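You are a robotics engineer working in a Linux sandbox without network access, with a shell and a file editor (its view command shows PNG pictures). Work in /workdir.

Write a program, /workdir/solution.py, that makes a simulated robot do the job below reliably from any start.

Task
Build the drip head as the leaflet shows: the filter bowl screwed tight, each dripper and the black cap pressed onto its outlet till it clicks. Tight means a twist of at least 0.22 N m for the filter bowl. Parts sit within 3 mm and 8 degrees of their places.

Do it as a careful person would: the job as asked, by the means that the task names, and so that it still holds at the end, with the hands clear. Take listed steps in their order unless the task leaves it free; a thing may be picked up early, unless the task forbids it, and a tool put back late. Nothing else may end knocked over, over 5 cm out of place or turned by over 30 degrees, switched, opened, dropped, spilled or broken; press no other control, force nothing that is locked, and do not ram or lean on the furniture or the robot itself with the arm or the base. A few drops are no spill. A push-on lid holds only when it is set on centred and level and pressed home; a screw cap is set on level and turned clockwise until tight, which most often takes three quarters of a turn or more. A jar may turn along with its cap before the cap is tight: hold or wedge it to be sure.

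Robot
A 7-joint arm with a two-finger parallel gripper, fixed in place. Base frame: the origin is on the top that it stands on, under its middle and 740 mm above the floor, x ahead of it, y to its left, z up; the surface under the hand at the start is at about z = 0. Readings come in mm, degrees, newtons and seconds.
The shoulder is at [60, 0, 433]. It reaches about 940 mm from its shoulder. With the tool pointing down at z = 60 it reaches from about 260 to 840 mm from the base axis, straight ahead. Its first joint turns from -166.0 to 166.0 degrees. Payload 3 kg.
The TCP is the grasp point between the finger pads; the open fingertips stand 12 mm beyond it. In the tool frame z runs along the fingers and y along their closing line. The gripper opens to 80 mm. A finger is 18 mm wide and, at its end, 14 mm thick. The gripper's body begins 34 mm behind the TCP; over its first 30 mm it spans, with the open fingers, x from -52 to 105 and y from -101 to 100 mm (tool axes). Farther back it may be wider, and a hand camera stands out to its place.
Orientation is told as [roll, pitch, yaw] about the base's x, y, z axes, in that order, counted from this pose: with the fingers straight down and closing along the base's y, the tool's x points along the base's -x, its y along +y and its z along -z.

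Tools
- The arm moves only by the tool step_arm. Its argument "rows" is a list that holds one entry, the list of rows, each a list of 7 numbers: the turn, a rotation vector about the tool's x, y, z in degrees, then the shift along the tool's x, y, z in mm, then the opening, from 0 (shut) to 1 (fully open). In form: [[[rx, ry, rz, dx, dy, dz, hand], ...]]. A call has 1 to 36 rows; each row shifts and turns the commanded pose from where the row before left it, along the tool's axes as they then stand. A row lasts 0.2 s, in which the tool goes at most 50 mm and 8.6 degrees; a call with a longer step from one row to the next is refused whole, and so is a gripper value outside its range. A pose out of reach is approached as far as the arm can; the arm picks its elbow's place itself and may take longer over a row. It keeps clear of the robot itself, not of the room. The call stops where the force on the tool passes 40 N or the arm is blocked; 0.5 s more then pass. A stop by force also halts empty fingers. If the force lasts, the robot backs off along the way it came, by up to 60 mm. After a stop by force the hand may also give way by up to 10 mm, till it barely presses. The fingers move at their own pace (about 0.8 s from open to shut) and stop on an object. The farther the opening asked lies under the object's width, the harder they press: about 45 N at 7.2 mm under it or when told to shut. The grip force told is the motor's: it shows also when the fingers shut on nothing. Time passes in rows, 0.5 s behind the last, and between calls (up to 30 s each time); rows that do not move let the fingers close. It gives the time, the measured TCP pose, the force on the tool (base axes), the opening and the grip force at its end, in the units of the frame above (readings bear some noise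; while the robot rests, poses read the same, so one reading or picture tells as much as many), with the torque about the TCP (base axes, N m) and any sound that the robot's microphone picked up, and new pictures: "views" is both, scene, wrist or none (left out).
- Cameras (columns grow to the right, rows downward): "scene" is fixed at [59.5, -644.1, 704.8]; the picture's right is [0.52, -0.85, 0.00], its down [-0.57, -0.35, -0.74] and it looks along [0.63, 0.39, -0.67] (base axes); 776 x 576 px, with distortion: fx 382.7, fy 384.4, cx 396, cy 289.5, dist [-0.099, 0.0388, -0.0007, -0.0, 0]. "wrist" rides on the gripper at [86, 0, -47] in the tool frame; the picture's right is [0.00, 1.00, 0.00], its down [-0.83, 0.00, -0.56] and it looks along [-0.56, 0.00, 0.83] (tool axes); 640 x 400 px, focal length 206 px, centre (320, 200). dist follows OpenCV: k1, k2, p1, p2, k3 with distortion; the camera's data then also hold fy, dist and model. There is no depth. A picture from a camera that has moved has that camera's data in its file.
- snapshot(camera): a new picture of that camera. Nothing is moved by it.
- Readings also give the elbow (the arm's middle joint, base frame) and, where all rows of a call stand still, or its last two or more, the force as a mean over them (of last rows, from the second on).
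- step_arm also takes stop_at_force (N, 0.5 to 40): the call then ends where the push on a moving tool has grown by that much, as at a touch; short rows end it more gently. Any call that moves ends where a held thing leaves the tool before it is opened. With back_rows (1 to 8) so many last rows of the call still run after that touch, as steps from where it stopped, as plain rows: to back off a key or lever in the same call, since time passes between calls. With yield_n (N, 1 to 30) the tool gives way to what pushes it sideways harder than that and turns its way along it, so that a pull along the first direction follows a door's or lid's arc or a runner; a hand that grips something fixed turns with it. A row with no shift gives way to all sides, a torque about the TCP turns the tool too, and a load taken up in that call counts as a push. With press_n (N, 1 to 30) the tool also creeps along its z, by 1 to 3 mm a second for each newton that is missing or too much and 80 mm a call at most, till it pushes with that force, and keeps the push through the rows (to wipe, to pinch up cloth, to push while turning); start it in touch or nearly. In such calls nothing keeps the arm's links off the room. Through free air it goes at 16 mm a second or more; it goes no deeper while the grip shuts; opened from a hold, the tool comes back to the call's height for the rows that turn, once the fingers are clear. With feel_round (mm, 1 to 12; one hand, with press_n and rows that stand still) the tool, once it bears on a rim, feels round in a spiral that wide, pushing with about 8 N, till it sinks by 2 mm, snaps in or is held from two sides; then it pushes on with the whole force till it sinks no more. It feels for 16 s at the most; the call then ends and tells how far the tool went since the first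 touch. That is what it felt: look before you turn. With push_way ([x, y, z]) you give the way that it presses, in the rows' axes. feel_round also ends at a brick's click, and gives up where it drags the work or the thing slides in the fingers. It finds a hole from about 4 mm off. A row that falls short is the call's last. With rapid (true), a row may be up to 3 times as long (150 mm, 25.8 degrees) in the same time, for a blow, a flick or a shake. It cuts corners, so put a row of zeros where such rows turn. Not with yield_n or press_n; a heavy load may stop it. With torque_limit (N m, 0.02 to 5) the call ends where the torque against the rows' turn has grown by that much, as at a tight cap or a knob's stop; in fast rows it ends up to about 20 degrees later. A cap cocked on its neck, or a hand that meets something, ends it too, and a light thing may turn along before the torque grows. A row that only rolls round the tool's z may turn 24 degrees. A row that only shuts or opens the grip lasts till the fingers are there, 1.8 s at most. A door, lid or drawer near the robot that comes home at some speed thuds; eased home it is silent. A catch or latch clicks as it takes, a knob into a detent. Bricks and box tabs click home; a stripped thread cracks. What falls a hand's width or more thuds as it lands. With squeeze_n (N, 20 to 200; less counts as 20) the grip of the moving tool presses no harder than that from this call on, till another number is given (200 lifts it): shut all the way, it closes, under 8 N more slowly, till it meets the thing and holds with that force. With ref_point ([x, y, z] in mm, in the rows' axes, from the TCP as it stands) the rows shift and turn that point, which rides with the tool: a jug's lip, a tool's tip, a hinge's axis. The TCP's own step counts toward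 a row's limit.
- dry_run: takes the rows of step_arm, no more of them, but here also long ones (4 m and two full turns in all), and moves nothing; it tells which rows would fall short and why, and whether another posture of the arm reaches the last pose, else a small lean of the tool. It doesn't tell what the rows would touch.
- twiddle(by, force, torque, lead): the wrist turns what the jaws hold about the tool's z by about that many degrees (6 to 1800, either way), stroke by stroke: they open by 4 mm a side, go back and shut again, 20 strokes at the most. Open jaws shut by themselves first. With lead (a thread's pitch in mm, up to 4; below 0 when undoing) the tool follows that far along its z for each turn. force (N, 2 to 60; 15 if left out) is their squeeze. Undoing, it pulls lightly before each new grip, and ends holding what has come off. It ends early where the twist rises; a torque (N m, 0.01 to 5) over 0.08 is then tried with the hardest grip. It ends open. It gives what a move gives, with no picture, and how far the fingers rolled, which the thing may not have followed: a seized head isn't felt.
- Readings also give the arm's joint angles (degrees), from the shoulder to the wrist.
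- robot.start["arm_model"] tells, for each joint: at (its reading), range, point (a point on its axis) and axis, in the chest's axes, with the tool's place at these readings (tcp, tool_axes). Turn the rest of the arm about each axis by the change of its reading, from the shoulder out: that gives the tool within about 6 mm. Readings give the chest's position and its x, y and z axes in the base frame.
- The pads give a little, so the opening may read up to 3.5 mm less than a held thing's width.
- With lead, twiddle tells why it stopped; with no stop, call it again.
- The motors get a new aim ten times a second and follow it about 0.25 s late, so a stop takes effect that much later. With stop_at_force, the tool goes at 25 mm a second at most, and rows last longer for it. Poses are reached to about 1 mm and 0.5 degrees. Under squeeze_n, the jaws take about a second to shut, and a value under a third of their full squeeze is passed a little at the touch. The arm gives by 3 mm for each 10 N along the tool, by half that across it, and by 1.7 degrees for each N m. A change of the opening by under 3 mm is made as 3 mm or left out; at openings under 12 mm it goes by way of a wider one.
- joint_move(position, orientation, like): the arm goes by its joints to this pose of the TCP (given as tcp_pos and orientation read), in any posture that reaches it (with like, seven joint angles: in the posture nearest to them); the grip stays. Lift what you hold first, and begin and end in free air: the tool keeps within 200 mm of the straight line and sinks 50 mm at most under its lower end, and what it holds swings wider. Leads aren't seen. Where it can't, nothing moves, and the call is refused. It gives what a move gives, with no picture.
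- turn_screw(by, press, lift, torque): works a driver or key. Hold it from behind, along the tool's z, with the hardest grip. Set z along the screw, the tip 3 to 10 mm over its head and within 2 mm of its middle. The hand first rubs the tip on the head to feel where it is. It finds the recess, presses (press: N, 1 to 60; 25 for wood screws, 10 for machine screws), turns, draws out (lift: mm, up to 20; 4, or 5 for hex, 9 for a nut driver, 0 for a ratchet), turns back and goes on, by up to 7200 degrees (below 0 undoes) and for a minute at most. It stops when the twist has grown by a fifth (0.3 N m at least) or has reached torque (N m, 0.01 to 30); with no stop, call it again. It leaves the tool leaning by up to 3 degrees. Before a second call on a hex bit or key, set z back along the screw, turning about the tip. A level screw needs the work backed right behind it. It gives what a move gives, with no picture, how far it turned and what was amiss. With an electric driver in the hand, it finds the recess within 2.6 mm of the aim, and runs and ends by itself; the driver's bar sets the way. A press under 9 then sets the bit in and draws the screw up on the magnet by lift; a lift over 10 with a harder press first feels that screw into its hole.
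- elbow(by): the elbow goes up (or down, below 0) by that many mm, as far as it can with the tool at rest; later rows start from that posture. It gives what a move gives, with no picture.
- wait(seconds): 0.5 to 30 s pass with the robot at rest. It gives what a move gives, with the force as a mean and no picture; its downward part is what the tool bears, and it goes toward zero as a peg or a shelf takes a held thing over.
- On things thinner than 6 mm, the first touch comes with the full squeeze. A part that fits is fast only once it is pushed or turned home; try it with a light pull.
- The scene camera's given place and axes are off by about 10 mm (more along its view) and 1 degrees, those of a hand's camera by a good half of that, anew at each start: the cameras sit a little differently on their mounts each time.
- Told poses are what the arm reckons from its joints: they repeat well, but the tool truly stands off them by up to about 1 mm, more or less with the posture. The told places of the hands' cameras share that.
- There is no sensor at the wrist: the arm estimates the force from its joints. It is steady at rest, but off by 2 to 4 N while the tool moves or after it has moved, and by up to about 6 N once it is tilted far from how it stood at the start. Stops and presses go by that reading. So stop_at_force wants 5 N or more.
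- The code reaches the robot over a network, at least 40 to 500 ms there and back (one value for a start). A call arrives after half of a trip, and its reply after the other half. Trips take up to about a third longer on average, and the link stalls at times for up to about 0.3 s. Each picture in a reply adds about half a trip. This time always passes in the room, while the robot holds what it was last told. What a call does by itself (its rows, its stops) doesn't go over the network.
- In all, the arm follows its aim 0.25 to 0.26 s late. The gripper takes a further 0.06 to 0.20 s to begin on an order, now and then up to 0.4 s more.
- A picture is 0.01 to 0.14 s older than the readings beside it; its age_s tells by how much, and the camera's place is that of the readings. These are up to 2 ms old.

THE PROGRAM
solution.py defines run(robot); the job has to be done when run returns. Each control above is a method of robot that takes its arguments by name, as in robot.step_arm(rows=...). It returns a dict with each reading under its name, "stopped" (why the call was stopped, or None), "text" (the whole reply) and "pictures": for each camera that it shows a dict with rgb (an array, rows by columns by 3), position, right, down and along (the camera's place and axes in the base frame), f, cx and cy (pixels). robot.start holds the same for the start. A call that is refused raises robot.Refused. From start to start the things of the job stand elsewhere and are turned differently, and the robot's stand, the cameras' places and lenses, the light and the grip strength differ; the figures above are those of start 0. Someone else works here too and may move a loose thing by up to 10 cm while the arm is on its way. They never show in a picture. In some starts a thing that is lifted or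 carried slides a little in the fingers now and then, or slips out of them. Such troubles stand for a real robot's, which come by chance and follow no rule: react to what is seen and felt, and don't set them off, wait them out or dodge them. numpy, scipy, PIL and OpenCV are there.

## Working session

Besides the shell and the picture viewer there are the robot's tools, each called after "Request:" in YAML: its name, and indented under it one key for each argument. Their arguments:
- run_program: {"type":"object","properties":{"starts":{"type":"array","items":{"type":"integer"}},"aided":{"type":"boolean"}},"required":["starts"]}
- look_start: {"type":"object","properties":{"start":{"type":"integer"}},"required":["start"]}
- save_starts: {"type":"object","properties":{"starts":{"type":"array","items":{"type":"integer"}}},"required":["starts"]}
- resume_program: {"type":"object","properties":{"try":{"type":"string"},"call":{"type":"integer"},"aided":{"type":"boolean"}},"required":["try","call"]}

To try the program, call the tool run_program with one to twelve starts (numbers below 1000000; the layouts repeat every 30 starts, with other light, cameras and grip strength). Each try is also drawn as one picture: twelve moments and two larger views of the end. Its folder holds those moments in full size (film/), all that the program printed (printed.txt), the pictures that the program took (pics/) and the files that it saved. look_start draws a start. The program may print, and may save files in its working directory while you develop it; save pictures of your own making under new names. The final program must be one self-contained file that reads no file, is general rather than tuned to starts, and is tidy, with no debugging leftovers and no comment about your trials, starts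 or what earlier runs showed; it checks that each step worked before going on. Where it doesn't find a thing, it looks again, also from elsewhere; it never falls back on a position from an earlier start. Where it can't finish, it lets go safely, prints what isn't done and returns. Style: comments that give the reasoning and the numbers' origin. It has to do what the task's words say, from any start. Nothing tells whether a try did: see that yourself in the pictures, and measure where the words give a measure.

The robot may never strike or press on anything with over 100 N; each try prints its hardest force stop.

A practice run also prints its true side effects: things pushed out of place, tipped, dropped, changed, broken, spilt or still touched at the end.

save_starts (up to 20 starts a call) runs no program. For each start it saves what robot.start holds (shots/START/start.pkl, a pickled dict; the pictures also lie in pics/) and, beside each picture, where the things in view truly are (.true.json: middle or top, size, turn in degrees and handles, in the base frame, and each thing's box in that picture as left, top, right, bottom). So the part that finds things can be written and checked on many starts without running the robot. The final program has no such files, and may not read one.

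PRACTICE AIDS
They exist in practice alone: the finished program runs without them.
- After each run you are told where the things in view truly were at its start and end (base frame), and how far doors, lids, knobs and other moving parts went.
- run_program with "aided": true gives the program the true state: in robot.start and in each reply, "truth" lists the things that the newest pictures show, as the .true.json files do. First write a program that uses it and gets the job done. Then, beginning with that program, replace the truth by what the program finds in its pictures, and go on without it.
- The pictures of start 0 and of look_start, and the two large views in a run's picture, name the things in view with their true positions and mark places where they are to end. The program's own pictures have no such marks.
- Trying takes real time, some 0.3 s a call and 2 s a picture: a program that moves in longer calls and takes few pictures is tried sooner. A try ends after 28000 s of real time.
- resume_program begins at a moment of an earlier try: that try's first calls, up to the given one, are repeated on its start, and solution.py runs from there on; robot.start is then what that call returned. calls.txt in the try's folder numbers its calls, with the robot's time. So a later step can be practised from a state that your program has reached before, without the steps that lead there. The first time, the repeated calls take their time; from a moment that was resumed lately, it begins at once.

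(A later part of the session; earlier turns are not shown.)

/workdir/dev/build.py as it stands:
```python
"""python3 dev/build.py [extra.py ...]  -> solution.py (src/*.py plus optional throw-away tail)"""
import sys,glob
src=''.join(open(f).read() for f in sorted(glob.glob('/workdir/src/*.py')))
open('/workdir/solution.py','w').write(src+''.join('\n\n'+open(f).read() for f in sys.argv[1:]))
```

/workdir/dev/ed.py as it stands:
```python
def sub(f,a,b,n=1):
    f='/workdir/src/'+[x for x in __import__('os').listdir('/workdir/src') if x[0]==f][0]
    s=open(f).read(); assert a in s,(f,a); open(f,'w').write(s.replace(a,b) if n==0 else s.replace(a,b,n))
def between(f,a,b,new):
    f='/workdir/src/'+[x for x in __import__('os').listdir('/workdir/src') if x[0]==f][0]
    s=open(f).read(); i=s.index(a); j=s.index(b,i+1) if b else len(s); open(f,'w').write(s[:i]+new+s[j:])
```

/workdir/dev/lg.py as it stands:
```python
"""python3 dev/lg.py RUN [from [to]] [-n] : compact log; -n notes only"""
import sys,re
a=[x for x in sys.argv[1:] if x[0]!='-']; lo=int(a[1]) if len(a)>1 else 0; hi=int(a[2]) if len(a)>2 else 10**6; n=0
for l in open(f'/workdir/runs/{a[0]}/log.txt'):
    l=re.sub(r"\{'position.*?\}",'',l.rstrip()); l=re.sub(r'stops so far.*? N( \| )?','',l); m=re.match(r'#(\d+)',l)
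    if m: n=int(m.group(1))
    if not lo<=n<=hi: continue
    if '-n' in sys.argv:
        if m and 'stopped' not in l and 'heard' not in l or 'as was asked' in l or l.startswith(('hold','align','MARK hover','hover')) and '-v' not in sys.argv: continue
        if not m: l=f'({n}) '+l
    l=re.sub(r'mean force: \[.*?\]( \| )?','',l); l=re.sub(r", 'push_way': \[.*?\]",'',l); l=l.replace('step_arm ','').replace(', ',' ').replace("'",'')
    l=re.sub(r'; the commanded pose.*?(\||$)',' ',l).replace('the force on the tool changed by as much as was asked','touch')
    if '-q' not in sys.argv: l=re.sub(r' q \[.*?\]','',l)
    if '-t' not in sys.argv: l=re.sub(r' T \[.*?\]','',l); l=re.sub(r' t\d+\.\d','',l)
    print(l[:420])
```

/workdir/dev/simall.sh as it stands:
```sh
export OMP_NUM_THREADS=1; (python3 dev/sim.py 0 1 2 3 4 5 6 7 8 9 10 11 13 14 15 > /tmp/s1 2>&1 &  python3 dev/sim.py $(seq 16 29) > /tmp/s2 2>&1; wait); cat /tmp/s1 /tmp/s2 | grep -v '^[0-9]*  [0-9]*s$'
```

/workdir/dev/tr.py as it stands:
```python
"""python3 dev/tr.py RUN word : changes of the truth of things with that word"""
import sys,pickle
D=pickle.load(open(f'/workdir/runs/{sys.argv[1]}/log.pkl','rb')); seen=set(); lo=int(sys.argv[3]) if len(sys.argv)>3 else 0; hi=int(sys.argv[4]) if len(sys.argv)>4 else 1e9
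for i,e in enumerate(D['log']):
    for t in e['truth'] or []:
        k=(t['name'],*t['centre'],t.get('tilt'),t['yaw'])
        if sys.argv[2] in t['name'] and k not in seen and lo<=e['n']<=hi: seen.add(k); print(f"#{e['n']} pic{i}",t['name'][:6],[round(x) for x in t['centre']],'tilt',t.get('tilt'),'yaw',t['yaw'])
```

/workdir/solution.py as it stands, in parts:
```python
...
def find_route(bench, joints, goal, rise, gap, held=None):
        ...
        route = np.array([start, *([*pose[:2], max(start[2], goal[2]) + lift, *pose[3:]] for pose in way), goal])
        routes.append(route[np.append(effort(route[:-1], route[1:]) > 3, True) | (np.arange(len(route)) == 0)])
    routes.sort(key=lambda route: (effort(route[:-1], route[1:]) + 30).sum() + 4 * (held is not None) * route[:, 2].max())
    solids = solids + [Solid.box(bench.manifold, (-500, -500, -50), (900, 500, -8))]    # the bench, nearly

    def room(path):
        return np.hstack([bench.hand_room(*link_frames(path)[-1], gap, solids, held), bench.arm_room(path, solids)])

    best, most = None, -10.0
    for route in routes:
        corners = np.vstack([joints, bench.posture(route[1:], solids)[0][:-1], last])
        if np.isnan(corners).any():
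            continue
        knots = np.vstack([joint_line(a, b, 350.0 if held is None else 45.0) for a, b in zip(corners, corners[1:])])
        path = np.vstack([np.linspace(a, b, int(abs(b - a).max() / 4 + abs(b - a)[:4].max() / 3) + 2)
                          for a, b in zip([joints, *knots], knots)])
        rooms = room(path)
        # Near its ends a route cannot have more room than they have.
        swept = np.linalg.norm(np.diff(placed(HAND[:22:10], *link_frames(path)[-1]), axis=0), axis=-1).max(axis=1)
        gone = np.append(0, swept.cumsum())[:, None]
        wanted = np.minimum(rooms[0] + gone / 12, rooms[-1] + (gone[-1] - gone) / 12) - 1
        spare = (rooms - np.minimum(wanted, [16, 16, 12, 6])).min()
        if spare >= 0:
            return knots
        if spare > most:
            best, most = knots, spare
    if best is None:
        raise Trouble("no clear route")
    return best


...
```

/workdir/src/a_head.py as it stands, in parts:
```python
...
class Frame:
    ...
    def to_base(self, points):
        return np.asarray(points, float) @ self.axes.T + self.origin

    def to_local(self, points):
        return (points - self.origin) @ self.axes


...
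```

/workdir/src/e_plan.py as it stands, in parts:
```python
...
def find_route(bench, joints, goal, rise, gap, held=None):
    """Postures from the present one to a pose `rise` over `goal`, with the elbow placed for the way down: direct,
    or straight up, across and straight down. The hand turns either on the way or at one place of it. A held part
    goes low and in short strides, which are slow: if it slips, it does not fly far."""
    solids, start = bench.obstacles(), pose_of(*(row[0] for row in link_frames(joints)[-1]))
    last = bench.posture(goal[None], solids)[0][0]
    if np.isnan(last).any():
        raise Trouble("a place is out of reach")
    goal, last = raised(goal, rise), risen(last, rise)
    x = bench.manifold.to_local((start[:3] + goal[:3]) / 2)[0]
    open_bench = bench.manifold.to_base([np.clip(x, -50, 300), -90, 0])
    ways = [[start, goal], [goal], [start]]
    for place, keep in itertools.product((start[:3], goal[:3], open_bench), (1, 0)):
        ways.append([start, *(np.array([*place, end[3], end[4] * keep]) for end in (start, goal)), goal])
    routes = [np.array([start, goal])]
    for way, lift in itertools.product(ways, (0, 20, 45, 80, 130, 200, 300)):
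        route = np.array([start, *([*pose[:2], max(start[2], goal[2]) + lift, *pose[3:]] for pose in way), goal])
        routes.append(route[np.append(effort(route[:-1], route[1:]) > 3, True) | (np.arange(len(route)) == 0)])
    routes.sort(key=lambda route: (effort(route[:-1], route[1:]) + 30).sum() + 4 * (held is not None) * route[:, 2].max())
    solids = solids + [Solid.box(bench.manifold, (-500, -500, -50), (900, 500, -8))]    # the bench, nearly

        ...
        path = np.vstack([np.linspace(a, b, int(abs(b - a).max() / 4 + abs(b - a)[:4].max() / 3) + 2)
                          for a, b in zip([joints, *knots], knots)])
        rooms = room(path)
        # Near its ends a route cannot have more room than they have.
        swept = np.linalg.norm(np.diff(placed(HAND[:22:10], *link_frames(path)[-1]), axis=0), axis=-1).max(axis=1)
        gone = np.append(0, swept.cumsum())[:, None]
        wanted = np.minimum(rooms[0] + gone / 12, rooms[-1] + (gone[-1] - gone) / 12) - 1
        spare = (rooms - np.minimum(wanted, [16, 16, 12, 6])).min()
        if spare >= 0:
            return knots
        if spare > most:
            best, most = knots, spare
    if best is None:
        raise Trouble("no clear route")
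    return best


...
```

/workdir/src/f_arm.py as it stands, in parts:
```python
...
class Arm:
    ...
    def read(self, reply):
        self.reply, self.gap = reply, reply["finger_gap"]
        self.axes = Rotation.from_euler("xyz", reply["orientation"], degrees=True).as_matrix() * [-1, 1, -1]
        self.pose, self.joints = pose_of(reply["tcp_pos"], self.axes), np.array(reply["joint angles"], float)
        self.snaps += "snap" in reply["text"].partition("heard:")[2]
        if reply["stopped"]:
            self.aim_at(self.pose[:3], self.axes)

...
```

```bash
cd /workdir && grep -o 'M[0-9]*/[-0-9]*\^[0-9]*' /tmp/simall.txt | cut -d^ -f2 | sort -n | uniq -c | tr '\n' ';'; echo; cat > dev/e1.py <<'E'
exec(open('/workdir/dev/ed.py').read())
sub('e','''    x = bench.manifold.to_local((start[:3] + goal[:3]) / 2)[0]
    open_bench = bench.manifold.to_base([np.clip(x, -50, 300), -90, 0])
''','''    open_bench = [bench.manifold.to_base([np.clip(bench.manifold.to_local(pose[:3])[0], -50, 300), -90, 0])
                  for pose in ((start + goal) / 2, goal)]
''')
sub('e','(start[:3], goal[:3], open_bench)','(start[:3], goal[:3], *open_bench)')
E
python3 dev/e1.py; bash dev/simall.sh > /tmp/simall.txt; grep -c FAIL /tmp/simall.txt;  grep -o 'M[0-9]*/[-0-9]*\^[0-9]*' /tmp/simall.txt | cut -d^ -f2 | sort -n | uniq -c | tr '\n' ';'; echo; grep -o '[ST][0-9]*/[->0-9]*\^[0-9]*' /tmp/simall.txt | cut -d^ -f2 | awk '{print int($1/20)*20}' | sort -n | uniq -c | tr '\n' ';'; cat dev/sim.py
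```

```text
     36 97;      5 122;      2 157;      6 186;      1 277;
0
     42 97;      1 122;      6 186;      1 277;
      7 20;     52 40;     15 60;     12 80;      5 120;      1 180;      1 340;"""offline planner check with perfect outcomes"""
exec(open('/workdir/dev/common.py').read())
import json
exec(open('/workdir/dev/load.py').read().split('\n',1)[1])
def layout(s,seen=False):
    T={}
    for f in glob.glob(f'/workdir/shots/{s}/pics/*.true.json'):
        for t in json.load(open(f))['things']: T[(t['name'],*t['centre'])]=t
    for f in sorted(glob.glob(f'/workdir/runs/*_start{s}/first.pkl'))[::-1]+sorted(glob.glob(f'/workdir/runs/*_start{s}/log.pkl'))[::-1]:
        M=pickle.load(open(f,'rb')).get('marks',{})
        if 'step0' in M: break
    b,_=bench_of(M['step0'][1]); b.seen=b.loose
    b.loose=[true_part(t) for t in T.values() if t['name'] in NAMES]
    g=[p for p in b.loose if p.kind=='gasket'][0]
    b.rails=[Solid.box(Frame(*g.middle[:2],b.manifold.yaw),*r) for r in RAILS]
    return b
def J(b,p): return b.posture(p[None],b.obstacles())[0][0]
def pose_s(p): return '['+' '.join(f'{x:.0f}' for x in p)+']'
def simulate(s,verbose=False,b=None):
    b=b or layout(s); m=b.manifold; pose=np.array([*m.to_base([100,-60,200]),m.yaw+90,10]); out=[]; t0=time.time()
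    steps=[('gasket',0,36),('screen',0,36),('bowl',0,40)]+[(k,x,36) for k,x in zip(('blue','red','black','yellow','red','green'),OUTLETS)]
    for k,x,z in steps:
        seat=m.to_base([x,0,z]); part=[p for p in b.loose if p.kind==k][0]; shifts=0; txt=k+':'
        for n in range(6):
            try:
                pose=find_lookout(b,pose,part.middle,80,170)
                mv=plan_move(b,pose,part,seat,shifts)
                if not np.isfinite(mv.cost): raise Trouble('no way')
                h=in_tool(squared(part,mv.grasp),mv.grasp)
                r0=find_route(b,J(b,pose),mv.grasp,45,mv.gap)
                b.loose.remove(part)
                r=find_route(b,J(b,raised(mv.grasp,20)),mv.put,72 if (mv.purpose=="mount") and k=="bowl" else 25,width(k),part_spheres(h))
            except Trouble as e:
                txt+=f' FAIL({e})'
                if part in b.loose: b.loose.remove(part)
                break
            new=in_base(h,mv.put); pose=raised(mv.put,50)
            kindm='M' if (mv.purpose=='mount') else 'S' if mv.put[4]==mv.grasp[4] else 'T'
            txt+=f' {kindm}{mv.cost:.0f}/{mv.grasp[4]:.0f}'+(f'>{mv.put[4]:.0f}' if kindm=='T' else '')+f'^{link_frames(r)[-1][0][:,2].max():.0f}'
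            if verbose: print(k,kindm,round(mv.cost),pose_s(mv.grasp),mv.gap,b.room(mv.grasp,mv.gap).round(),pose_s(mv.put),b.room(mv.put,width(k)+8).round(),[pose_s(w) for w in r])
            if (mv.purpose=='mount'): b.fitted.append(Part(k,seat,UP)); break
            shifts+=kindm=='S'
            part=resting(k,new.middle,UP if new.axis[2]>.7 else lying_axis(k,bearing(new.axis))); b.loose.append(part)
        if verbose or 'FAIL' in txt or max(map(int,__import__('re').findall(r'[MST](\d+)',txt)))>60 or max(map(int,__import__('re').findall(r'\^(\d+)',txt)))>200: out.append(txt)
    print(s,' | '.join(out),f'{time.time()-t0:.0f}s',flush=True)
if __name__=='__main__':
    a=[int(x) for x in sys.argv[1:]]
    for s in a: simulate(s,len(a)==1)
```

```bash
cd /workdir && grep -E '\^(277|34.|18[^6]|12[^2]|13.)' /tmp/simall.txt | cut -c1-260; OMP_NUM_THREADS=1 python3 dev/sim.py 27 | grep "^blue" | cut -c1-900
```

```text
5 yellow: S73/10^121 T14/50>-34^43 M8/0^97 10s
6 bowl: S63/0^97 T18/45>-48^80 M5/0^186 | red: S113/20^92 T15/-34>50^43 M7/0^97 | green: S83/-20^121 T15/-34>50^43 M10/0^97 10s
10 red: S74/10^121 T15/-34>50^63 M8/0^97 10s
14 black: M22/0^277 | yellow: S130/-30^48 T15/50>-34^43 M8/0^97 | red: S77/38^42 T15/50>-34^63 M7/0^97 11s
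19 blue: S92/30^87 T14/-34>50^43 M17/-10^97 | red: S66/10^120 T14/50>-34^43 M7/0^97 | red: S85/30^87 T14/-34>50^43 M10/0^97 12s
21 bowl: S96/-10^183 T8/45>-48^80 M6/0^186 | black: M64/-30^97 7s
27 bowl: S65/0^52 T29/40>-46^82 M5/0^186 | blue: S85/20^341 T29/45>-34^44 M17/20^97 | red: S61/20^41 T23/50>-34^43 M7/0^97 11s
blue S 85 [704 151 16 67 20] 40.0 [[ 9. 12. 30. 30.]] [750 80 16 60 20] [[29. 21. 30. 30.]] ['[19 58 -3 81 -15 56 -40]', '[19 53 -3 83 -15 60 -41]', '[19 48 -3 85 -15 63 -42]', '[19 44 -3 85 -15 67 -42]', '[19 40 -3 86 -15 70 -43]', '[19 36 -3 85 -14 74 -44]', '[19 33 -2 84 -14 77 -45]', '[18 37 -2 83 -15 75 -44]', '[17 41 -2 82 -15 72 -43]', '[15 46 -1 80 -16 70 -42]', '[14 51 -1 78 -16 67 -42]', '[13 57 -1 75 -17 65 -41]', '[11 63 -0 71 -17 62 -40]', '[10 69 0 66 -18 60 -39]']
blue T 29 [748 76 17 -120 45] 34.0 [[21. 14. 30. 30.]] [702 76 19 100 -34] [[30. 23. 30. 30.]] ['[-9 61 14 90 75 29 48]', '[8 60 -5 87 54 34 78]', '[26 64 -24 83 34 40 108]', '[16 62 -11 83 16 38 8]', '[6 60 1 84 -1 35 -93]', '[2 59 2 86 21 42 -114]', '[-2 59 2 88 44 49 -134]']
blue M 17 [701 81 16 15 20] 34.0 [[30. 30. 30. 30.]] [601 212 52 45 20] [[ 1. 13. 30. 30.]] ['[9 60 -1 78 -2 62 -6]', '[9 56 -1 80 -2 64 -6]', '[10 56 1 80 -3 64 -3]', '[11 56 3 79 -3 64 0]', '[17 55 -3 83 -9 60 -24]', '[19 51 -2 90 -9 58 -21]', '[21 48 -1 96 -9 55 -18]', '[23 45 0 101 -10 52 -15]', '[24 48 -1 100 -9 51 -15]']
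```

```bash
cd /workdir && cp src/e_plan.py /tmp/e_plan.py && python3 - <<'E'
exec(open('/workdir/dev/ed.py').read())
sub('e','''        if spare >= 0:
''','''        if held is not None: print('   z',round(route[:,2].max()),len(route),'spare',(rooms - np.minimum(wanted, [16, 16, 12, 6])).min(0).round(1),'room',rooms.min(0).round(1),rooms[0].round(),rooms[-1].round())
        if spare >= 0:
''')
E
export OMP_NUM_THREADS=1; python3 dev/sim.py 27 > /tmp/a;  python3 dev/sim.py 14 > /tmp/b;  python3 dev/sim.py 21 > /tmp/c; cp /tmp/e_plan.py src/e_plan.py; grep -A200 "^bowl M" /tmp/a | grep -B200 -m1 "^blue S" | awk 'NR<6 || NR%12==0' | cut -c1-140;  grep -A200 -m1 "^red M" /tmp/b | grep -B200 -m1 "^black M" | awk 'NR<6 || NR%12==0' | cut -c1-140; grep -A200 -m1 "^screen M" /tmp/c | grep -B200 -m1 "^bowl S" | awk 'NR<6 || NR%12==0' | cut -c1-140
```

```text
bowl M 5 [725 277 54 90 0] 64.0 [[30. 30. 30. 30.]] [601 137 94 90 0] [[16. 30. 30. 30.]] ['[21 56 2 80 -3 44 -66]', '[21 52 2 82 -3 46 -66]
   z 41 2 spare [ 3.3 -7.2 18.  24. ] room [19.3  8.8 30.  30. ] [21. 14. 30. 30.] [30. 30. 30. 30.]
   z 41 2 spare [ 3.3 -7.2 18.  24. ] room [19.3  8.8 30.  30. ] [21. 14. 30. 30.] [30. 30. 30. 30.]
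   z 41 3 spare [ 4.8 -7.2 18.  24. ] room [20.8  8.8 30.  30. ] [21. 14. 30. 30.] [30. 30. 30. 30.]
   z 41 3 spare [ 4.8 -7.2 18.  24. ] room [20.8  8.8 30.  30. ] [21. 14. 30. 30.] [30. 30. 30. 30.]
   z 41 5 spare [  4.5 -15.1  18.   24. ] room [20.5  0.9 30.  30. ] [21. 14. 30. 30.] [30. 30. 30. 30.]
   z 61 6 spare [  4.8 -13.2  18.   24. ] room [20.8  2.8 30.  30. ] [21. 14. 30. 30.] [30. 30. 30. 30.]
   z 86 6 spare [ 4.8 -4.7 18.  24. ] room [20.8 11.3 30.  30. ] [21. 14. 30. 30.] [30. 30. 30. 30.]
   z 171 3 spare [ 4.8 -0.  18.  24. ] room [20.8 14.4 30.  30. ] [21. 14. 30. 30.] [30. 30. 30. 30.]
   z 241 4 spare [ 4.8 -0.2 18.  24. ] room [20.8 14.4 30.  30. ] [21. 14. 30. 30.] [30. 30. 30. 30.]
red M 7 [709 20 16 -60 0] 34.0 [[30. 25. 30. 30.]] [581 158 52 -59 0] [[ 3. 23. 30. 30.]] ['[0 52 1 98 -2 30 63]', '[0 47 1 101 -2 32 63]', 
   z 77 2 spare [-13.4 -12.7  18.   24. ] room [ 1.   3.3 30.  30. ] [19. 14. 30. 30.] [12. 15. 30. 30.]
   z 77 2 spare [-13.4 -12.7  18.   24. ] room [ 1.   3.3 30.  30. ] [19. 14. 30. 30.] [12. 15. 30. 30.]
   z 77 3 spare [-7.1 -2.4 18.  24. ] room [ 7.3 13.6 30.  30. ] [19. 14. 30. 30.] [12. 15. 30. 30.]
   z 77 3 spare [-7.1 -2.4 18.  24. ] room [ 7.3 13.6 30.  30. ] [19. 14. 30. 30.] [12. 15. 30. 30.]
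   z 77 5 spare [-2.8 -1.4 18.  24. ] room [ 9.2 13.6 30.  30. ] [19. 14. 30. 30.] [12. 15. 30. 30.]
   z 97 6 spare [ 1.  -0.5 18.  24. ] room [11.7 14.4 30.  30. ] [19. 14. 30. 30.] [12. 15. 30. 30.]
   z 122 6 spare [ 1.  -0.4 18.  24. ] room [11.7 14.4 30.  30. ] [19. 14. 30. 30.] [12. 15. 30. 30.]
   z 207 3 spare [ 1.  -0.3 18.  24. ] room [11.7 14.4 30.  30. ] [19. 14. 30. 30.] [12. 15. 30. 30.]
   z 277 4 spare [ 1.  -0.2 18.  24. ] room [11.7 14.4 30.  30. ] [19. 14. 30. 30.] [12. 15. 30. 30.]
   z 377 5 spare [ 1.  -0.2 18.  24. ] room [11.7 14.4 30.  30. ] [19. 14. 30. 30.] [12. 15. 30. 30.]
screen M 5 [559 -141 46 120 0] 40.0 [[30. 30. 30. 30.]] [554 43 82 119 0] [[20. 30. 30. 30.]] ['[-16 34 1 130 -1 16 -135]', '[-17 29 1 132 -
   z 53 2 spare [ -0.  -26.2  18.   24. ] room [ 15.7 -13.9  30.   30. ] [16.  8. 30. 30.] [30. 30. 30. 30.]
   z 53 2 spare [ -0.  -26.2  18.   24. ] room [ 15.7 -13.9  30.   30. ] [16.  8. 30. 30.] [30. 30. 30. 30.]
   z 53 3 spare [  1.  -26.6  18.   24. ] room [ 15.7 -13.9  30.   30. ] [16.  8. 30. 30.] [30. 30. 30. 30.]
   z 53 3 spare [  1.  -26.6  18.   24. ] room [ 15.7 -13.9  30.   30. ] [16.  8. 30. 30.] [30. 30. 30. 30.]
   z 53 4 spare [-12.3 -29.2  18.   24. ] room [  3.7 -15.   30.   30. ] [16.  8. 30. 30.] [30. 30. 30. 30.]
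   z 98 3 spare [  1. -21.  18.  24.] room [15.7 -5.  30.  30. ] [16.  8. 30. 30.] [30. 30. 30. 30.]
   z 133 3 spare [  1.  -19.5  18.   24. ] room [15.7 -3.5 30.  30. ] [16.  8. 30. 30.] [30. 30. 30. 30.]
   z 183 3 spare [ 1.  1. 18. 24.] room [15.7  7.6 30.  30. ] [16.  8. 30. 30.] [30. 30. 30. 30.]
```

```bash
cd /workdir && python3 - <<'E'
exec(open('/workdir/dev/ed.py').read())
sub('e','        if spare > most:\n','        if spare > most + 1.5:      # a longer route has to be clearly better\n')
sub('e','best, most = None, -10.0','best, most = None, -11.5')
E
sed -i 's/^DROP=.*/DROP=dict(gasket=.6,screen=.15,bowl=.02,black=2,blue=.2,red=.2,yellow=.5); PSEAT,PNEAR,PFAR=.03,.2,.03/' dev/drop.py && python3 dev/build.py dev/dbg.py dev/drop.py && tail -1 solution.py
```

```text
DROP=dict(gasket=.6,screen=.15,bowl=.02,black=2,blue=.2,red=.2,yellow=.5); PSEAT,PNEAR,PFAR=.03,.2,.03
```

Request:
run_program:
  starts: [30,31,32,34,35,36,37,39,41,46,49,56]
  aided: true

```text
start 30: the program ran to its end; ended at 929 s after 649 calls; force stops 0; side effects: none; picture: runs/049_start30/film.png
truly, at the start (base frame, mm): filter screen middle [728.0, 28.0, 31.0], turned -7.0 degrees; rubber gasket middle [788.0, -72.0, 12.0], turned 91.0 degrees; filter bowl middle [752.0, 288.0, 27.0], turned 120.0 degrees; blue dripper middle [720.0, 133.0, 10.0], turned 67.0 degrees; red dripper middle [679.0, 197.0, 10.0], turned -121.0 degrees; blanking cap middle [799.0, 381.0, 10.0], turned 111.0 degrees; yellow dripper middle [711.0, 443.0, 10.0], turned 57.0 degrees; red dripper middle [771.0, 77.0, 10.0], turned 82.0 degrees; green dripper middle [824.0, -137.0, 10.0], turned -51.0 degrees; leaflet middle [384.0, 80.0, 133.0], turned 75.0 degrees
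truly, at the end (base frame, mm): rubber gasket middle [596.0, 69.0, 38.0], turned 93.0 degrees; filter bowl middle [595.0, 69.0, 75.0], turned -18.0 degrees; red dripper middle [592.0, 182.0, 51.0], turned -58.0 degrees; blanking cap middle [591.0, 220.0, 46.0], turned -51.0 degrees; yellow dripper middle [590.0, 258.0, 51.0], turned -2.0 degrees; red dripper middle [589.0, 296.0, 51.0], turned -53.0 degrees; green dripper middle [588.0, 334.0, 51.0], turned 155.0 degrees; long axle sleeve middle [705.0, 487.0, 19.0], turned 91.0 degrees; short collar middle [703.0, 551.0, 6.0], turned 91.0 degrees; nylon sheave middle [779.0, 503.0, 8.0], turned 91.0 degrees; leaflet middle [384.0, 80.0, 133.0], turned 75.0 degrees; short collar middle [702.0, 606.0, 6.0], turned 91.0 degrees; nylon sheave middle [777.0, 593.0, 8.0], turned 91.0 degrees; leaflet middle [376.0, 698.0, 133.0], turned 91.0 degrees; cap nut middle [780.0, 688.0, 11.0], turned 91.0 degrees; cap nut middle [719.0, 717.0, 11.0], turned 91.0 degrees
DROP blue 75 0 76
DROP blue 75 -45 96
T: a move ended early: the held thing left the tool
DROP green -59 -78 94
DROP green 153 -54 120
DONE
calls 649 clock 928.7 cpu 39

start 31: the program ran to its end; ended at 1479 s after 729 calls; force stops 0; side effects: none; picture: runs/049_start31/film.png
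truly, at the start (base frame, mm): filter screen middle [671.0, -36.0, 31.0], turned -95.0 degrees; rubber gasket middle [731.0, -1.0, 12.0], turned 95.0 degrees; filter bowl middle [548.0, 29.0, 27.0], turned 175.0 degrees; blue dripper middle [696.0, 348.0, 10.0], turned 151.0 degrees; red dripper middle [742.0, 108.0, 10.0], turned 160.0 degrees; blanking cap middle [641.0, 233.0, 10.0], turned -173.0 degrees; yellow dripper middle [732.0, 434.0, 10.0], turned -132.0 degrees; red dripper middle [646.0, 432.0, 10.0], turned -134.0 degrees; green dripper middle [626.0, 164.0, 10.0], turned 106.0 degrees; leaflet middle [354.0, 214.0, 133.0], turned 102.0 degrees
truly, at the end (base frame, mm): rubber gasket middle [529.0, 125.0, 38.0], turned 61.0 degrees; filter bowl middle [528.0, 125.0, 75.0], turned -51.0 degrees; blue dripper middle [521.0, 200.0, 51.0], turned 119.0 degrees; red dripper middle [518.0, 238.0, 51.0], turned 51.0 degrees; blanking cap middle [514.0, 275.0, 46.0], turned -128.0 degrees; yellow dripper middle [510.0, 313.0, 51.0], turned 114.0 degrees; red dripper middle [507.0, 351.0, 51.0], turned 118.0 degrees; green dripper middle [503.0, 389.0, 51.0], turned 74.0 degrees; leaflet middle [354.0, 214.0, 133.0], turned 102.0 degrees; long axle sleeve middle [608.0, 550.0, 19.0], turned 95.0 degrees; short collar middle [602.0, 614.0, 6.0], turned 95.0 degrees; nylon sheave middle [682.0, 572.0, 8.0], turned 95.0 degrees; short collar middle [597.0, 669.0, 6.0], turned 95.0 degrees; nylon sheave middle [673.0, 661.0, 8.0], turned 95.0 degrees; leaflet middle [265.0, 738.0, 133.0], turned 95.0 degrees
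DROP gasket -4 -5 93
T: the gasket does not lie flat round the neck
T: the hand met something over the gasket part
DROP black 116 -82 95
DROP black 146 -15 96
DROP black 153 -13 89
T: the yellow part has moved
DONE
calls 729 clock 1478.5 cpu 63

start 32: the program ran to its end; ended at 1546 s after 834 calls; force stops 0; side effects: none; picture: runs/049_start32/film.png
truly, at the start (base frame, mm): filter screen middle [686.0, 80.0, 31.0], turned 118.0 degrees; rubber gasket middle [836.0, -84.0, 12.0], turned 94.0 degrees; filter bowl middle [685.0, -44.0, 27.0], turned -1.0 degrees; blue dripper middle [709.0, 319.0, 10.0], turned 10.0 degrees; red dripper middle [775.0, 147.0, 10.0], turned 131.0 degrees; blanking cap middle [836.0, 69.0, 10.0], turned 98.0 degrees; yellow dripper middle [827.0, 133.0, 10.0], turned 119.0 degrees; red dripper middle [765.0, 278.0, 10.0], turned 16.0 degrees; green dripper middle [826.0, -12.0, 10.0], turned -73.0 degrees
truly, at the end (base frame, mm): rubber gasket middle [637.0, 48.0, 38.0], turned 97.0 degrees; filter bowl middle [636.0, 48.0, 75.0], turned -69.0 degrees; blue dripper middle [631.0, 122.0, 51.0], turned -46.0 degrees; red dripper middle [629.0, 160.0, 51.0], turned -124.0 degrees; blanking cap middle [626.0, 198.0, 46.0], turned 132.0 degrees; yellow dripper middle [624.0, 236.0, 51.0], turned -142.0 degrees; red dripper middle [621.0, 274.0, 51.0], turned -62.0 degrees; green dripper middle [618.0, 312.0, 51.0], turned 45.0 degrees; long axle sleeve middle [728.0, 470.0, 19.0], turned 94.0 degrees; nylon sheave middle [802.0, 490.0, 8.0], turned 94.0 degrees; leaflet middle [426.0, 86.0, 133.0], turned 74.0 degrees; leaflet middle [390.0, 667.0, 133.0], turned 94.0 degrees
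DROP yellow 124 -36 120
DROP yellow 173 -9 120
DROP green 265 -45 95
DROP green 133 -149 48
DONE
calls 834 clock 1545.5 cpu 89

start 34: the program ran to its end; ended at 1072 s after 626 calls; force stops 0; side effects: none; picture: runs/049_start34/film.png
truly, at the start (base frame, mm): filter screen middle [739.0, 163.0, 31.0], turned 13.0 degrees; rubber gasket middle [693.0, -109.0, 12.0], turned 87.0 degrees; filter bowl middle [688.0, -13.0, 27.0], turned 47.0 degrees; blue dripper middle [699.0, 212.0, 10.0], turned -41.0 degrees; red dripper middle [692.0, -166.0, 10.0], turned -51.0 degrees; blanking cap middle [528.0, 376.0, 10.0], turned -138.0 degrees; yellow dripper middle [568.0, 31.0, 10.0], turned -23.0 degrees; red dripper middle [585.0, 90.0, 10.0], turned 158.0 degrees; green dripper middle [529.0, -97.0, 10.0], turned -176.0 degrees; leaflet middle [341.0, 53.0, 133.0], turned 92.0 degrees
truly, at the end (base frame, mm): rubber gasket middle [512.0, 46.0, 38.0], turned 14.0 degrees; filter bowl middle [511.0, 45.0, 75.0], turned 42.0 degrees; blue dripper middle [515.0, 120.0, 51.0], turned -44.0 degrees; red dripper middle [523.0, 272.0, 51.0], turned -112.0 degrees; blanking cap middle [519.0, 196.0, 46.0], turned -142.0 degrees; yellow dripper middle [521.0, 234.0, 51.0], turned -137.0 degrees; red dripper middle [517.0, 158.0, 51.0], turned 115.0 degrees; green dripper middle [525.0, 310.0, 51.0], turned -142.0 degrees; long axle sleeve middle [652.0, 454.0, 19.0], turned 87.0 degrees; short collar middle [656.0, 518.0, 6.0], turned 87.0 degrees; nylon sheave middle [728.0, 465.0, 8.0], turned 87.0 degrees; leaflet middle [341.0, 53.0, 133.0], turned 92.0 degrees; short collar middle [659.0, 573.0, 6.0], turned 87.0 degrees;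 nylon sheave middle [733.0, 554.0, 8.0], turned 87.0 degrees; leaflet middle [341.0, 690.0, 133.0], turned 87.0 degrees; cap nut middle [685.0, 682.0, 11.0], turned 87.0 degrees
DROP gasket -49 -63 95
DROP gasket -71 -49 45
DROP gasket -23 -32 85
DROP screen 21 -37 116
T: a move ended early: the held thing left the tool
DONE
calls 626 clock 1071.4 cpu 44

start 35: the program ran to its end; ended at 1312 s after 767 calls; force stops 0; side effects: none; picture: runs/049_start35/film.png
truly, at the start (base frame, mm): filter screen middle [496.0, 364.0, 31.0], turned -54.0 degrees; rubber gasket middle [599.0, 558.0, 12.0], turned 141.0 degrees; filter bowl middle [468.0, 630.0, 27.0], turned -33.0 degrees; blue dripper middle [553.0, 514.0, 10.0], turned -36.0 degrees; red dripper middle [279.0, 703.0, 10.0], turned 80.0 degrees; blanking cap middle [240.0, 749.0, 10.0], turned -154.0 degrees; yellow dripper middle [375.0, 402.0, 10.0], turned -82.0 degrees; red dripper middle [384.0, 731.0, 10.0], turned -112.0 degrees; green dripper middle [357.0, 633.0, 10.0], turned -141.0 degrees; leaflet middle [190.0, 372.0, 133.0], turned 136.0 degrees
truly, at the end (base frame, mm): filter bowl middle [363.0, 512.0, 75.0], turned -73.0 degrees; blue dripper middle [306.0, 560.0, 51.0], turned -38.0 degrees; red dripper middle [191.0, 659.0, 51.0], turned -53.0 degrees; blanking cap middle [248.0, 610.0, 46.0], turned -105.0 degrees; yellow dripper middle [219.0, 634.0, 51.0], turned -120.0 degrees; red dripper middle [277.0, 585.0, 51.0], turned -85.0 degrees; green dripper middle [162.0, 684.0, 51.0], turned -86.0 degrees; long axle sleeve middle [126.0, 872.0, 19.0], turned 139.0 degrees; nylon sheave middle [163.0, 939.0, 8.0], turned 139.0 degrees; leaflet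 middle [190.0, 372.0, 133.0], turned 136.0 degrees; leaflet middle [-252.0, 769.0, 133.0], turned 139.0 degrees
DROP gasket -6 -8 92
T: the gasket does not lie flat round the neck
T: the hand met something over the gasket part
T: the gasket part slipped out
DROP gasket -17 -19 78
DROP yellow 25 -90 95
DROP red -141 -74 66
DONE
calls 767 clock 1311.9 cpu 87

start 36: the program ran to its end; ended at 1254 s after 798 calls; force stops 0; side effects: none; picture: runs/049_start36/film.png
truly, at the start (base frame, mm): filter screen middle [851.0, -104.0, 31.0], turned -59.0 degrees; rubber gasket middle [823.0, -40.0, 12.0], turned 93.0 degrees; filter bowl middle [703.0, 132.0, 27.0], turned -137.0 degrees; blue dripper middle [721.0, 250.0, 10.0], turned 121.0 degrees; red dripper middle [663.0, 378.0, 10.0], turned -44.0 degrees; blanking cap middle [743.0, 319.0, 10.0], turned 77.0 degrees; yellow dripper middle [715.0, 368.0, 10.0], turned 109.0 degrees; red dripper middle [784.0, 64.0, 10.0], turned -64.0 degrees; green dripper middle [806.0, 266.0, 10.0], turned -56.0 degrees; leaflet middle [426.0, 225.0, 133.0], turned 93.0 degrees; ignition lead boot middle [208.0, 160.0, 7.0], turned 93.0 degrees; ignition lead boot middle [204.0, 220.0, 7.0], turned 93.0 degrees
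truly, at the end (base frame, mm): filter bowl middle [625.0, 94.0, 75.0], turned -116.0 degrees; blue dripper middle [621.0, 169.0, 51.0], turned -133.0 degrees; red dripper middle [612.0, 321.0, 51.0], turned -85.0 degrees; blanking cap middle [616.0, 245.0, 46.0], turned -124.0 degrees; yellow dripper middle [614.0, 283.0, 51.0], turned 101.0 degrees; red dripper middle [619.0, 207.0, 51.0], turned -68.0 degrees; green dripper middle [610.0, 359.0, 51.0], turned -107.0 degrees; leaflet middle [426.0, 225.0, 133.0], turned 93.0 degrees; long axle sleeve middle [721.0, 515.0, 19.0], turned 93.0 degrees; short collar middle [717.0, 580.0, 6.0], turned 93.0 degrees; nylon sheave middle [795.0, 535.0, 8.0], turned 93.0 degrees; short collar middle [714.0, 635.0, 6.0], turned 93.0 degrees; nylon sheave middle [790.0, 625.0, 8.0], turned 93.0 degrees; leaflet middle [385.0, 716.0, 133.0], turned 93.0 degrees; cap nut middle [789.0, 720.0, 11.0], turned 93.0 degrees; cap nut middle [728.0, 746.0, 11.0], turned 93.0 degrees
DROP bowl -69 -38 185
DROP black 168 -33 80
DROP black 138 -31 85
DROP black -20 -66 90
T: the black part has moved
T: the black part does not go onto its place
DONE
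calls 798 clock 1254.2 cpu 49

start 37: the program ran to its end; ended at 912 s after 546 calls; force stops 0; side effects: none; picture: runs/049_start37/film.png
truly, at the start (base frame, mm): filter screen middle [588.0, -126.0, 31.0], turned 114.0 degrees; rubber gasket middle [741.0, -202.0, 12.0], turned 83.0 degrees; filter bowl middle [763.0, -27.0, 27.0], turned 145.0 degrees; blue dripper middle [746.0, 234.0, 10.0], turned -161.0 degrees; red dripper middle [591.0, -195.0, 10.0], turned 73.0 degrees; blanking cap middle [697.0, 252.0, 10.0], turned -59.0 degrees; yellow dripper middle [728.0, 299.0, 10.0], turned 97.0 degrees; red dripper middle [706.0, 91.0, 10.0], turned 29.0 degrees; green dripper middle [745.0, 146.0, 10.0], turned 55.0 degrees; leaflet middle [379.0, 120.0, 133.0], turned 84.0 degrees
truly, at the end (base frame, mm): rubber gasket middle [570.0, -36.0, 38.0], turned 76.0 degrees; filter bowl middle [569.0, -35.0, 75.0], turned -85.0 degrees; blue dripper middle [578.0, 39.0, 51.0], turned 85.0 degrees; red dripper middle [591.0, -195.0, 10.0], turned 73.0 degrees; blanking cap middle [617.0, 101.0, 16.0], turned -56.0 degrees; yellow dripper middle [728.0, 299.0, 10.0], turned 97.0 degrees; red dripper middle [583.0, 77.0, 51.0], turned 64.0 degrees; green dripper middle [745.0, 146.0, 10.0], turned 55.0 degrees; long axle sleeve middle [738.0, 362.0, 19.0], turned 83.0 degrees; nylon sheave middle [814.0, 368.0, 8.0], turned 83.0 degrees; short collar middle [746.0, 427.0, 6.0], turned 83.0 degrees; nylon sheave middle [825.0, 458.0, 8.0], turned 83.0 degrees; short collar middle [752.0, 481.0, 6.0], turned 83.0 degrees; cap nut middle [841.0, 551.0, 11.0], turned 83.0 degrees; cap nut middle [785.0, 588.0, 11.0], turned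 83.0 degrees; divider disc middle [841.0, 672.0, 12.0], turned 83.0 degrees
DROP black 151 1 94
T: the black part lay loose on its place
DROP black 141 -31 81
T: the black part was not found
FAIL the black part was not found
calls 546 clock 912.0 cpu 55

start 39: the program ran to its end; ended at 1007 s after 666 calls; force stops 0; side effects: none; picture: runs/049_start39/film.png
truly, at the start (base frame, mm): filter screen middle [771.0, -82.0, 31.0], turned -50.0 degrees; rubber gasket middle [761.0, -144.0, 12.0], turned 86.0 degrees; filter bowl middle [646.0, -139.0, 27.0], turned -34.0 degrees; blue dripper middle [656.0, 296.0, 10.0], turned -3.0 degrees; red dripper middle [669.0, 199.0, 10.0], turned 138.0 degrees; blanking cap middle [737.0, 289.0, 10.0], turned -146.0 degrees; yellow dripper middle [638.0, 86.0, 10.0], turned 113.0 degrees; red dripper middle [723.0, -58.0, 10.0], turned -141.0 degrees; green dripper middle [707.0, 132.0, 10.0], turned -97.0 degrees; leaflet middle [405.0, 80.0, 133.0], turned 80.0 degrees; leaflet middle [422.0, 661.0, 133.0], turned 86.0 degrees; long axle sleeve middle [730.0, 419.0, 19.0], turned 86.0 degrees; ignition lead boot middle [180.0, 192.0, 7.0], turned 86.0 degrees
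truly, at the end (base frame, mm): rubber gasket middle [582.0, 14.0, 38.0], turned 67.0 degrees; filter bowl middle [581.0, 14.0, 75.0], turned -94.0 degrees; blue dripper middle [587.0, 88.0, 51.0], turned -115.0 degrees; red dripper middle [589.0, 126.0, 51.0], turned 19.0 degrees; blanking cap middle [592.0, 164.0, 46.0], turned -150.0 degrees; yellow dripper middle [595.0, 202.0, 51.0], turned 67.0 degrees; red dripper middle [597.0, 240.0, 51.0], turned -159.0 degrees; green dripper middle [600.0, 278.0, 51.0], turned 41.0 degrees; long axle sleeve middle [730.0, 419.0, 19.0], turned 86.0 degrees; leaflet middle [405.0, 80.0, 133.0], turned 80.0 degrees; nylon sheave middle [806.0, 429.0, 8.0], turned 86.0 degrees; short collar middle [738.0, 539.0, 6.0], turned 86.0 degrees; nylon sheave middle [812.0, 519.0, 8.0], turned 86.0 degrees; leaflet middle [422.0, 661.0, 133.0], turned 86.0 degrees
DROP yellow 156 -18 95
DROP yellow -141 -74 47
DROP yellow 123 -37 95
DONE
calls 666 clock 1007.4 cpu 44

start 41: the program ran to its end; ended at 1210 s after 729 calls; force stops 0; side effects: none; picture: runs/049_start41/film.png
truly, at the start (base frame, mm): filter screen middle [536.0, 386.0, 31.0], turned -178.0 degrees; rubber gasket middle [646.0, 443.0, 12.0], turned 133.0 degrees; filter bowl middle [443.0, 557.0, 27.0], turned 84.0 degrees; blue dripper middle [263.0, 683.0, 10.0], turned 4.0 degrees; red dripper middle [246.0, 741.0, 10.0], turned 83.0 degrees; blanking cap middle [313.0, 744.0, 10.0], turned 162.0 degrees; yellow dripper middle [386.0, 687.0, 10.0], turned -55.0 degrees; red dripper middle [365.0, 623.0, 10.0], turned 37.0 degrees; green dripper middle [461.0, 434.0, 10.0], turned 3.0 degrees; leaflet middle [200.0, 356.0,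 133.0], turned 130.0 degrees
truly, at the end (base frame, mm): blue dripper middle [357.0, 473.0, 51.0], turned 7.0 degrees; red dripper middle [253.0, 584.0, 51.0], turned -23.0 degrees; blanking cap middle [305.0, 528.0, 46.0], turned 137.0 degrees; yellow dripper middle [279.0, 556.0, 51.0], turned -3.0 degrees; green dripper middle [227.0, 611.0, 51.0], turned -33.0 degrees; long axle sleeve middle [211.0, 803.0, 19.0], turned 133.0 degrees; leaflet middle [200.0, 356.0, 133.0], turned 130.0 degrees; short collar middle [167.0, 850.0, 6.0], turned 133.0 degrees; nylon sheave middle [255.0, 865.0, 8.0], turned 133.0 degrees; short collar middle [129.0, 890.0, 6.0], turned 133.0 degrees; nylon sheave middle [194.0, 930.0, 8.0], turned 133.0 degrees; leaflet middle [-175.0, 741.0, 133.0], turned 133.0 degrees; cap nut middle [132.0, 1003.0, 11.0], turned 133.0 degrees; cap nut middle [68.0, 984.0, 11.0], turned 133.0 degrees
DROP gasket -97 -126 94
DROP black 273 -122 48
T: the black part has moved
DROP black 322 -165 122
DROP black 158 -7 78
DONE
calls 729 clock 1209.4 cpu 46

start 46: the program ran to its end; ended at 960 s after 635 calls; force stops 0; side effects: none; picture: runs/049_start46/film.png
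truly, at the start (base frame, mm): filter screen middle [852.0, 84.0, 31.0], turned -17.0 degrees; rubber gasket middle [824.0, -128.0, 12.0], turned 85.0 degrees; filter bowl middle [739.0, -105.0, 27.0], turned -29.0 degrees; blue dripper middle [760.0, 331.0, 10.0], turned -118.0 degrees; red dripper middle [742.0, -188.0, 10.0], turned 43.0 degrees; blanking cap middle [761.0, 36.0, 10.0], turned 139.0 degrees; yellow dripper middle [663.0, -112.0, 10.0], turned 175.0 degrees; red dripper middle [774.0, 207.0, 10.0], turned -180.0 degrees; green dripper middle [850.0, 188.0, 10.0], turned 58.0 degrees; leaflet middle [510.0, 148.0, 133.0], turned 85.0 degrees
truly, at the end (base frame, mm): rubber gasket middle [649.0, 34.0, 38.0], turned 126.0 degrees; filter bowl middle [648.0, 34.0, 75.0], turned -78.0 degrees; red dripper middle [669.0, 260.0, 51.0], turned -85.0 degrees; blanking cap middle [662.0, 184.0, 46.0], turned -31.0 degrees; yellow dripper middle [665.0, 222.0, 51.0], turned -135.0 degrees; red dripper middle [658.0, 147.0, 51.0], turned -63.0 degrees; green dripper middle [672.0, 298.0, 51.0], turned -86.0 degrees; leaflet middle [510.0, 148.0, 133.0], turned 85.0 degrees; long axle sleeve middle [806.0, 436.0, 19.0], turned 85.0 degrees; short collar middle [811.0, 501.0, 6.0], turned 85.0 degrees; nylon sheave middle [882.0, 444.0, 8.0], turned 85.0 degrees; short collar middle [817.0, 556.0, 6.0], turned 85.0 degrees; nylon sheave middle [890.0, 534.0, 8.0], turned 85.0 degrees; leaflet middle [503.0, 685.0, 133.0], turned 85.0 degrees; cap nut middle [904.0, 628.0, 11.0], turned 85.0 degrees; cap nut middle [847.0, 663.0, 11.0], turned 85.0 degrees
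DROP gasket -25 -32 94
T: the bowl jams before it is down
T: a move ended early: the held thing left the tool
DROP black 131 -16 95
DROP black 151 -62 61
DROP black 149 -69 64
T: the black part has moved
DONE
calls 635 clock 960.0 cpu 40

start 49: the program ran to its end; ended at 1293 s after 737 calls; force stops 0; side effects: none; picture: runs/049_start49/film.png
truly, at the start (base frame, mm): filter screen middle [612.0, -114.0, 31.0], turned -103.0 degrees; rubber gasket middle [808.0, -151.0, 12.0], turned 86.0 degrees; filter bowl middle [788.0, 25.0, 27.0], turned -41.0 degrees; blue dripper middle [679.0, 132.0, 10.0], turned -16.0 degrees; red dripper middle [583.0, 381.0, 10.0], turned 178.0 degrees; blanking cap middle [696.0, -7.0, 10.0], turned 141.0 degrees; yellow dripper middle [725.0, 282.0, 10.0], turned -16.0 degrees; red dripper middle [704.0, 78.0, 10.0], turned 53.0 degrees; green dripper middle [751.0, 143.0, 10.0], turned 103.0 degrees; leaflet middle [420.0, 86.0, 133.0], turned 73.0 degrees; ignition lead boot middle [222.0, 125.0, 7.0], turned 86.0 degrees
truly, at the end (base frame, mm): rubber gasket middle [629.0, 7.0, 38.0], turned 82.0 degrees; filter bowl middle [628.0, 7.0, 75.0], turned 96.0 degrees; blue dripper middle [633.0, 82.0, 51.0], turned -53.0 degrees; red dripper middle [644.0, 233.0, 51.0], turned -148.0 degrees; blanking cap middle [639.0, 157.0, 46.0], turned 148.0 degrees; yellow dripper middle [641.0, 195.0, 51.0], turned -114.0 degrees; red dripper middle [636.0, 120.0, 51.0], turned -136.0 degrees; green dripper middle [647.0, 271.0, 51.0], turned -64.0 degrees; long axle sleeve middle [777.0, 413.0, 19.0], turned 86.0 degrees; short collar middle [781.0, 477.0, 6.0], turned 86.0 degrees; leaflet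 middle [420.0, 86.0, 133.0], turned 73.0 degrees; nylon sheave middle [853.0, 422.0, 8.0], turned 86.0 degrees; short collar middle [785.0, 532.0, 6.0], turned 86.0 degrees; nylon sheave middle [859.0, 512.0, 8.0], turned 86.0 degrees; leaflet middle [469.0, 654.0, 133.0], turned 86.0 degrees; cap nut middle [870.0, 606.0, 11.0], turned 86.0 degrees
DROP black 150 -1 76
DROP black -137 -75 94
DROP black 116 -22 96
DROP red 223 -20 90
DONE
calls 737 clock 1293.2 cpu 46

start 56: the program ran to its end; ended at 1260 s after 712 calls; force stops 0; side effects: none; picture: runs/049_start56/film.png
truly, at the start (base frame, mm): filter screen middle [714.0, -95.0, 31.0], turned -123.0 degrees; rubber gasket middle [800.0, -61.0, 12.0], turned 96.0 degrees; filter bowl middle [644.0, 327.0, 27.0], turned -34.0 degrees; blue dripper middle [665.0, 213.0, 10.0], turned 109.0 degrees; red dripper middle [743.0, -157.0, 10.0], turned 143.0 degrees; blanking cap middle [745.0, 294.0, 10.0], turned 14.0 degrees; yellow dripper middle [697.0, 426.0, 10.0], turned 77.0 degrees; red dripper middle [730.0, 354.0, 10.0], turned -162.0 degrees; green dripper middle [791.0, 413.0, 10.0], turned 40.0 degrees; leaflet middle [391.0, 58.0, 133.0], turned 82.0 degrees; long axle sleeve middle [668.0, 488.0, 19.0], turned 96.0 degrees
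truly, at the end (base frame, mm): rubber gasket middle [595.0, 62.0, 38.0], turned 103.0 degrees; filter bowl middle [595.0, 62.0, 75.0], turned -99.0 degrees; blue dripper middle [586.0, 136.0, 51.0], turned 76.0 degrees; red dripper middle [569.0, 287.0, 51.0], turned -138.0 degrees; blanking cap middle [578.0, 212.0, 46.0], turned -49.0 degrees; yellow dripper middle [574.0, 250.0, 51.0], turned 36.0 degrees; red dripper middle [582.0, 174.0, 51.0], turned 87.0 degrees; green dripper middle [565.0, 325.0, 51.0], turned 14.0 degrees; long axle sleeve middle [668.0, 488.0, 19.0], turned 96.0 degrees; short collar middle [661.0, 552.0, 6.0], turned 96.0 degrees; nylon sheave middle [741.0, 511.0, 8.0], turned 96.0 degrees; leaflet middle [391.0, 58.0, 133.0], turned 82.0 degrees; nylon sheave middle [731.0, 600.0, 8.0], turned 96.0 degrees; leaflet middle [322.0, 670.0, 133.0], turned 96.0 degrees
DROP screen -14 -7 121
DROP screen -1 -40 113
T: a move ended early: the held thing left the tool
DROP blue 57 -31 81
T: a move ended early: the held thing left the tool
DROP black 162 -35 84
DONE
calls 712 clock 1259.4 cpu 54
```

```bash
cd /workdir && python3 dev/lg.py 049_start46 -n | sed -n '/MARK step2/,/MARK step3/p' | cut -c1-130 | awk '/stroke/{printf "%s %s %s;",$3,$4,$5; next}{print}'; python3 dev/tr.py 049_start46 bowl; grep -n "proud" runs/049_start46/log.txt
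```

```text
(119) MARK step2 call 119
(122) PLAN bowl(739.2,-104.0,27.2|-29 m0.97 c1.00) [741.0 -105.0 27.1 150.7 0.0] 64.0 [739.8 -60.3 26.9 90.0 0.0] 61 shift
(136) PLAN bowl(745.8,-60.7,27.2|-90 m0.97 c1.00) [745.8 -80.1 26.2 -89.9 40.0] 64.0 [737.4 -85.9 54.8 60.0 -52.0] 31 turn
(154) PLAN bowl(736.6,-87.1,35.0|up m0.97 c1.00) [736.6 -87.1 54.0 60.0 0.0] 64.0 [647.9 34.5 93.8 54.7 0.0] 5 mount
(176) bowl foot 50.7
#183 14 {torque_limit: 0.3} [649.0 34.1 95.7] [0.0 -0.3 -2.7] F [-1.0 -0.2 0.5] gap 50.7 29.6 stopped in row 13: the torque grew b
116 True -0.04;#188 32 {torque_limit: 0.42} [647.6 34.6 97.0] [0.0 0.0 108.2] F [-1.4 -0.6 1.9] gap 51.1 29.9 stopped in row 9: the torque grew b
5 True 0.07;(192) proud 6.7
-120 False -0.07;-120 False -0.16;(204) TROUBLE the bowl jams before it is down
120 False -0.07;120 False 0.0;120 False -0.04;120 False -0.06;120 False 0.03;120 False 0.2;121 False -0.04;121 False -0.04;#257 14 {torque_limit: 0.3} [647.9 34.0 96.9] [0.2 0.2 -5.4] F [1.0 -1.0 1.4] gap 50.7 29.9 stopped in row 14: the torque grew by 
119 True 0.03;#262 32 {torque_limit: 0.42} [648.0 33.8 96.6] [0.0 -0.1 113.3] F [-2.7 -1.3 0.6] gap 49.9 29.9 stopped in row 4: the torque grew 
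0 True -0.13;(266) proud -0.1
(267) MARK step3 call 267
#4 pic0 filter [739, -105, 27] tilt 93 yaw -29.0
#136 pic27 filter [746, -61, 27] tilt 93 yaw -25.0
#154 pic29 filter [737, -87, 35] tilt 0 yaw -127.0
#171 pic31 filter [646, 35, 147] tilt 0 yaw -74.0
#173 pic32 filter [648, 36, 138] tilt 1 yaw -74.0
#270 pic33 filter [648, 34, 75] tilt 0 yaw -78.0
100:gasket proud -0.1 0.75
142:proud -0.5
232:proud 6.7
320:proud -0.1
```

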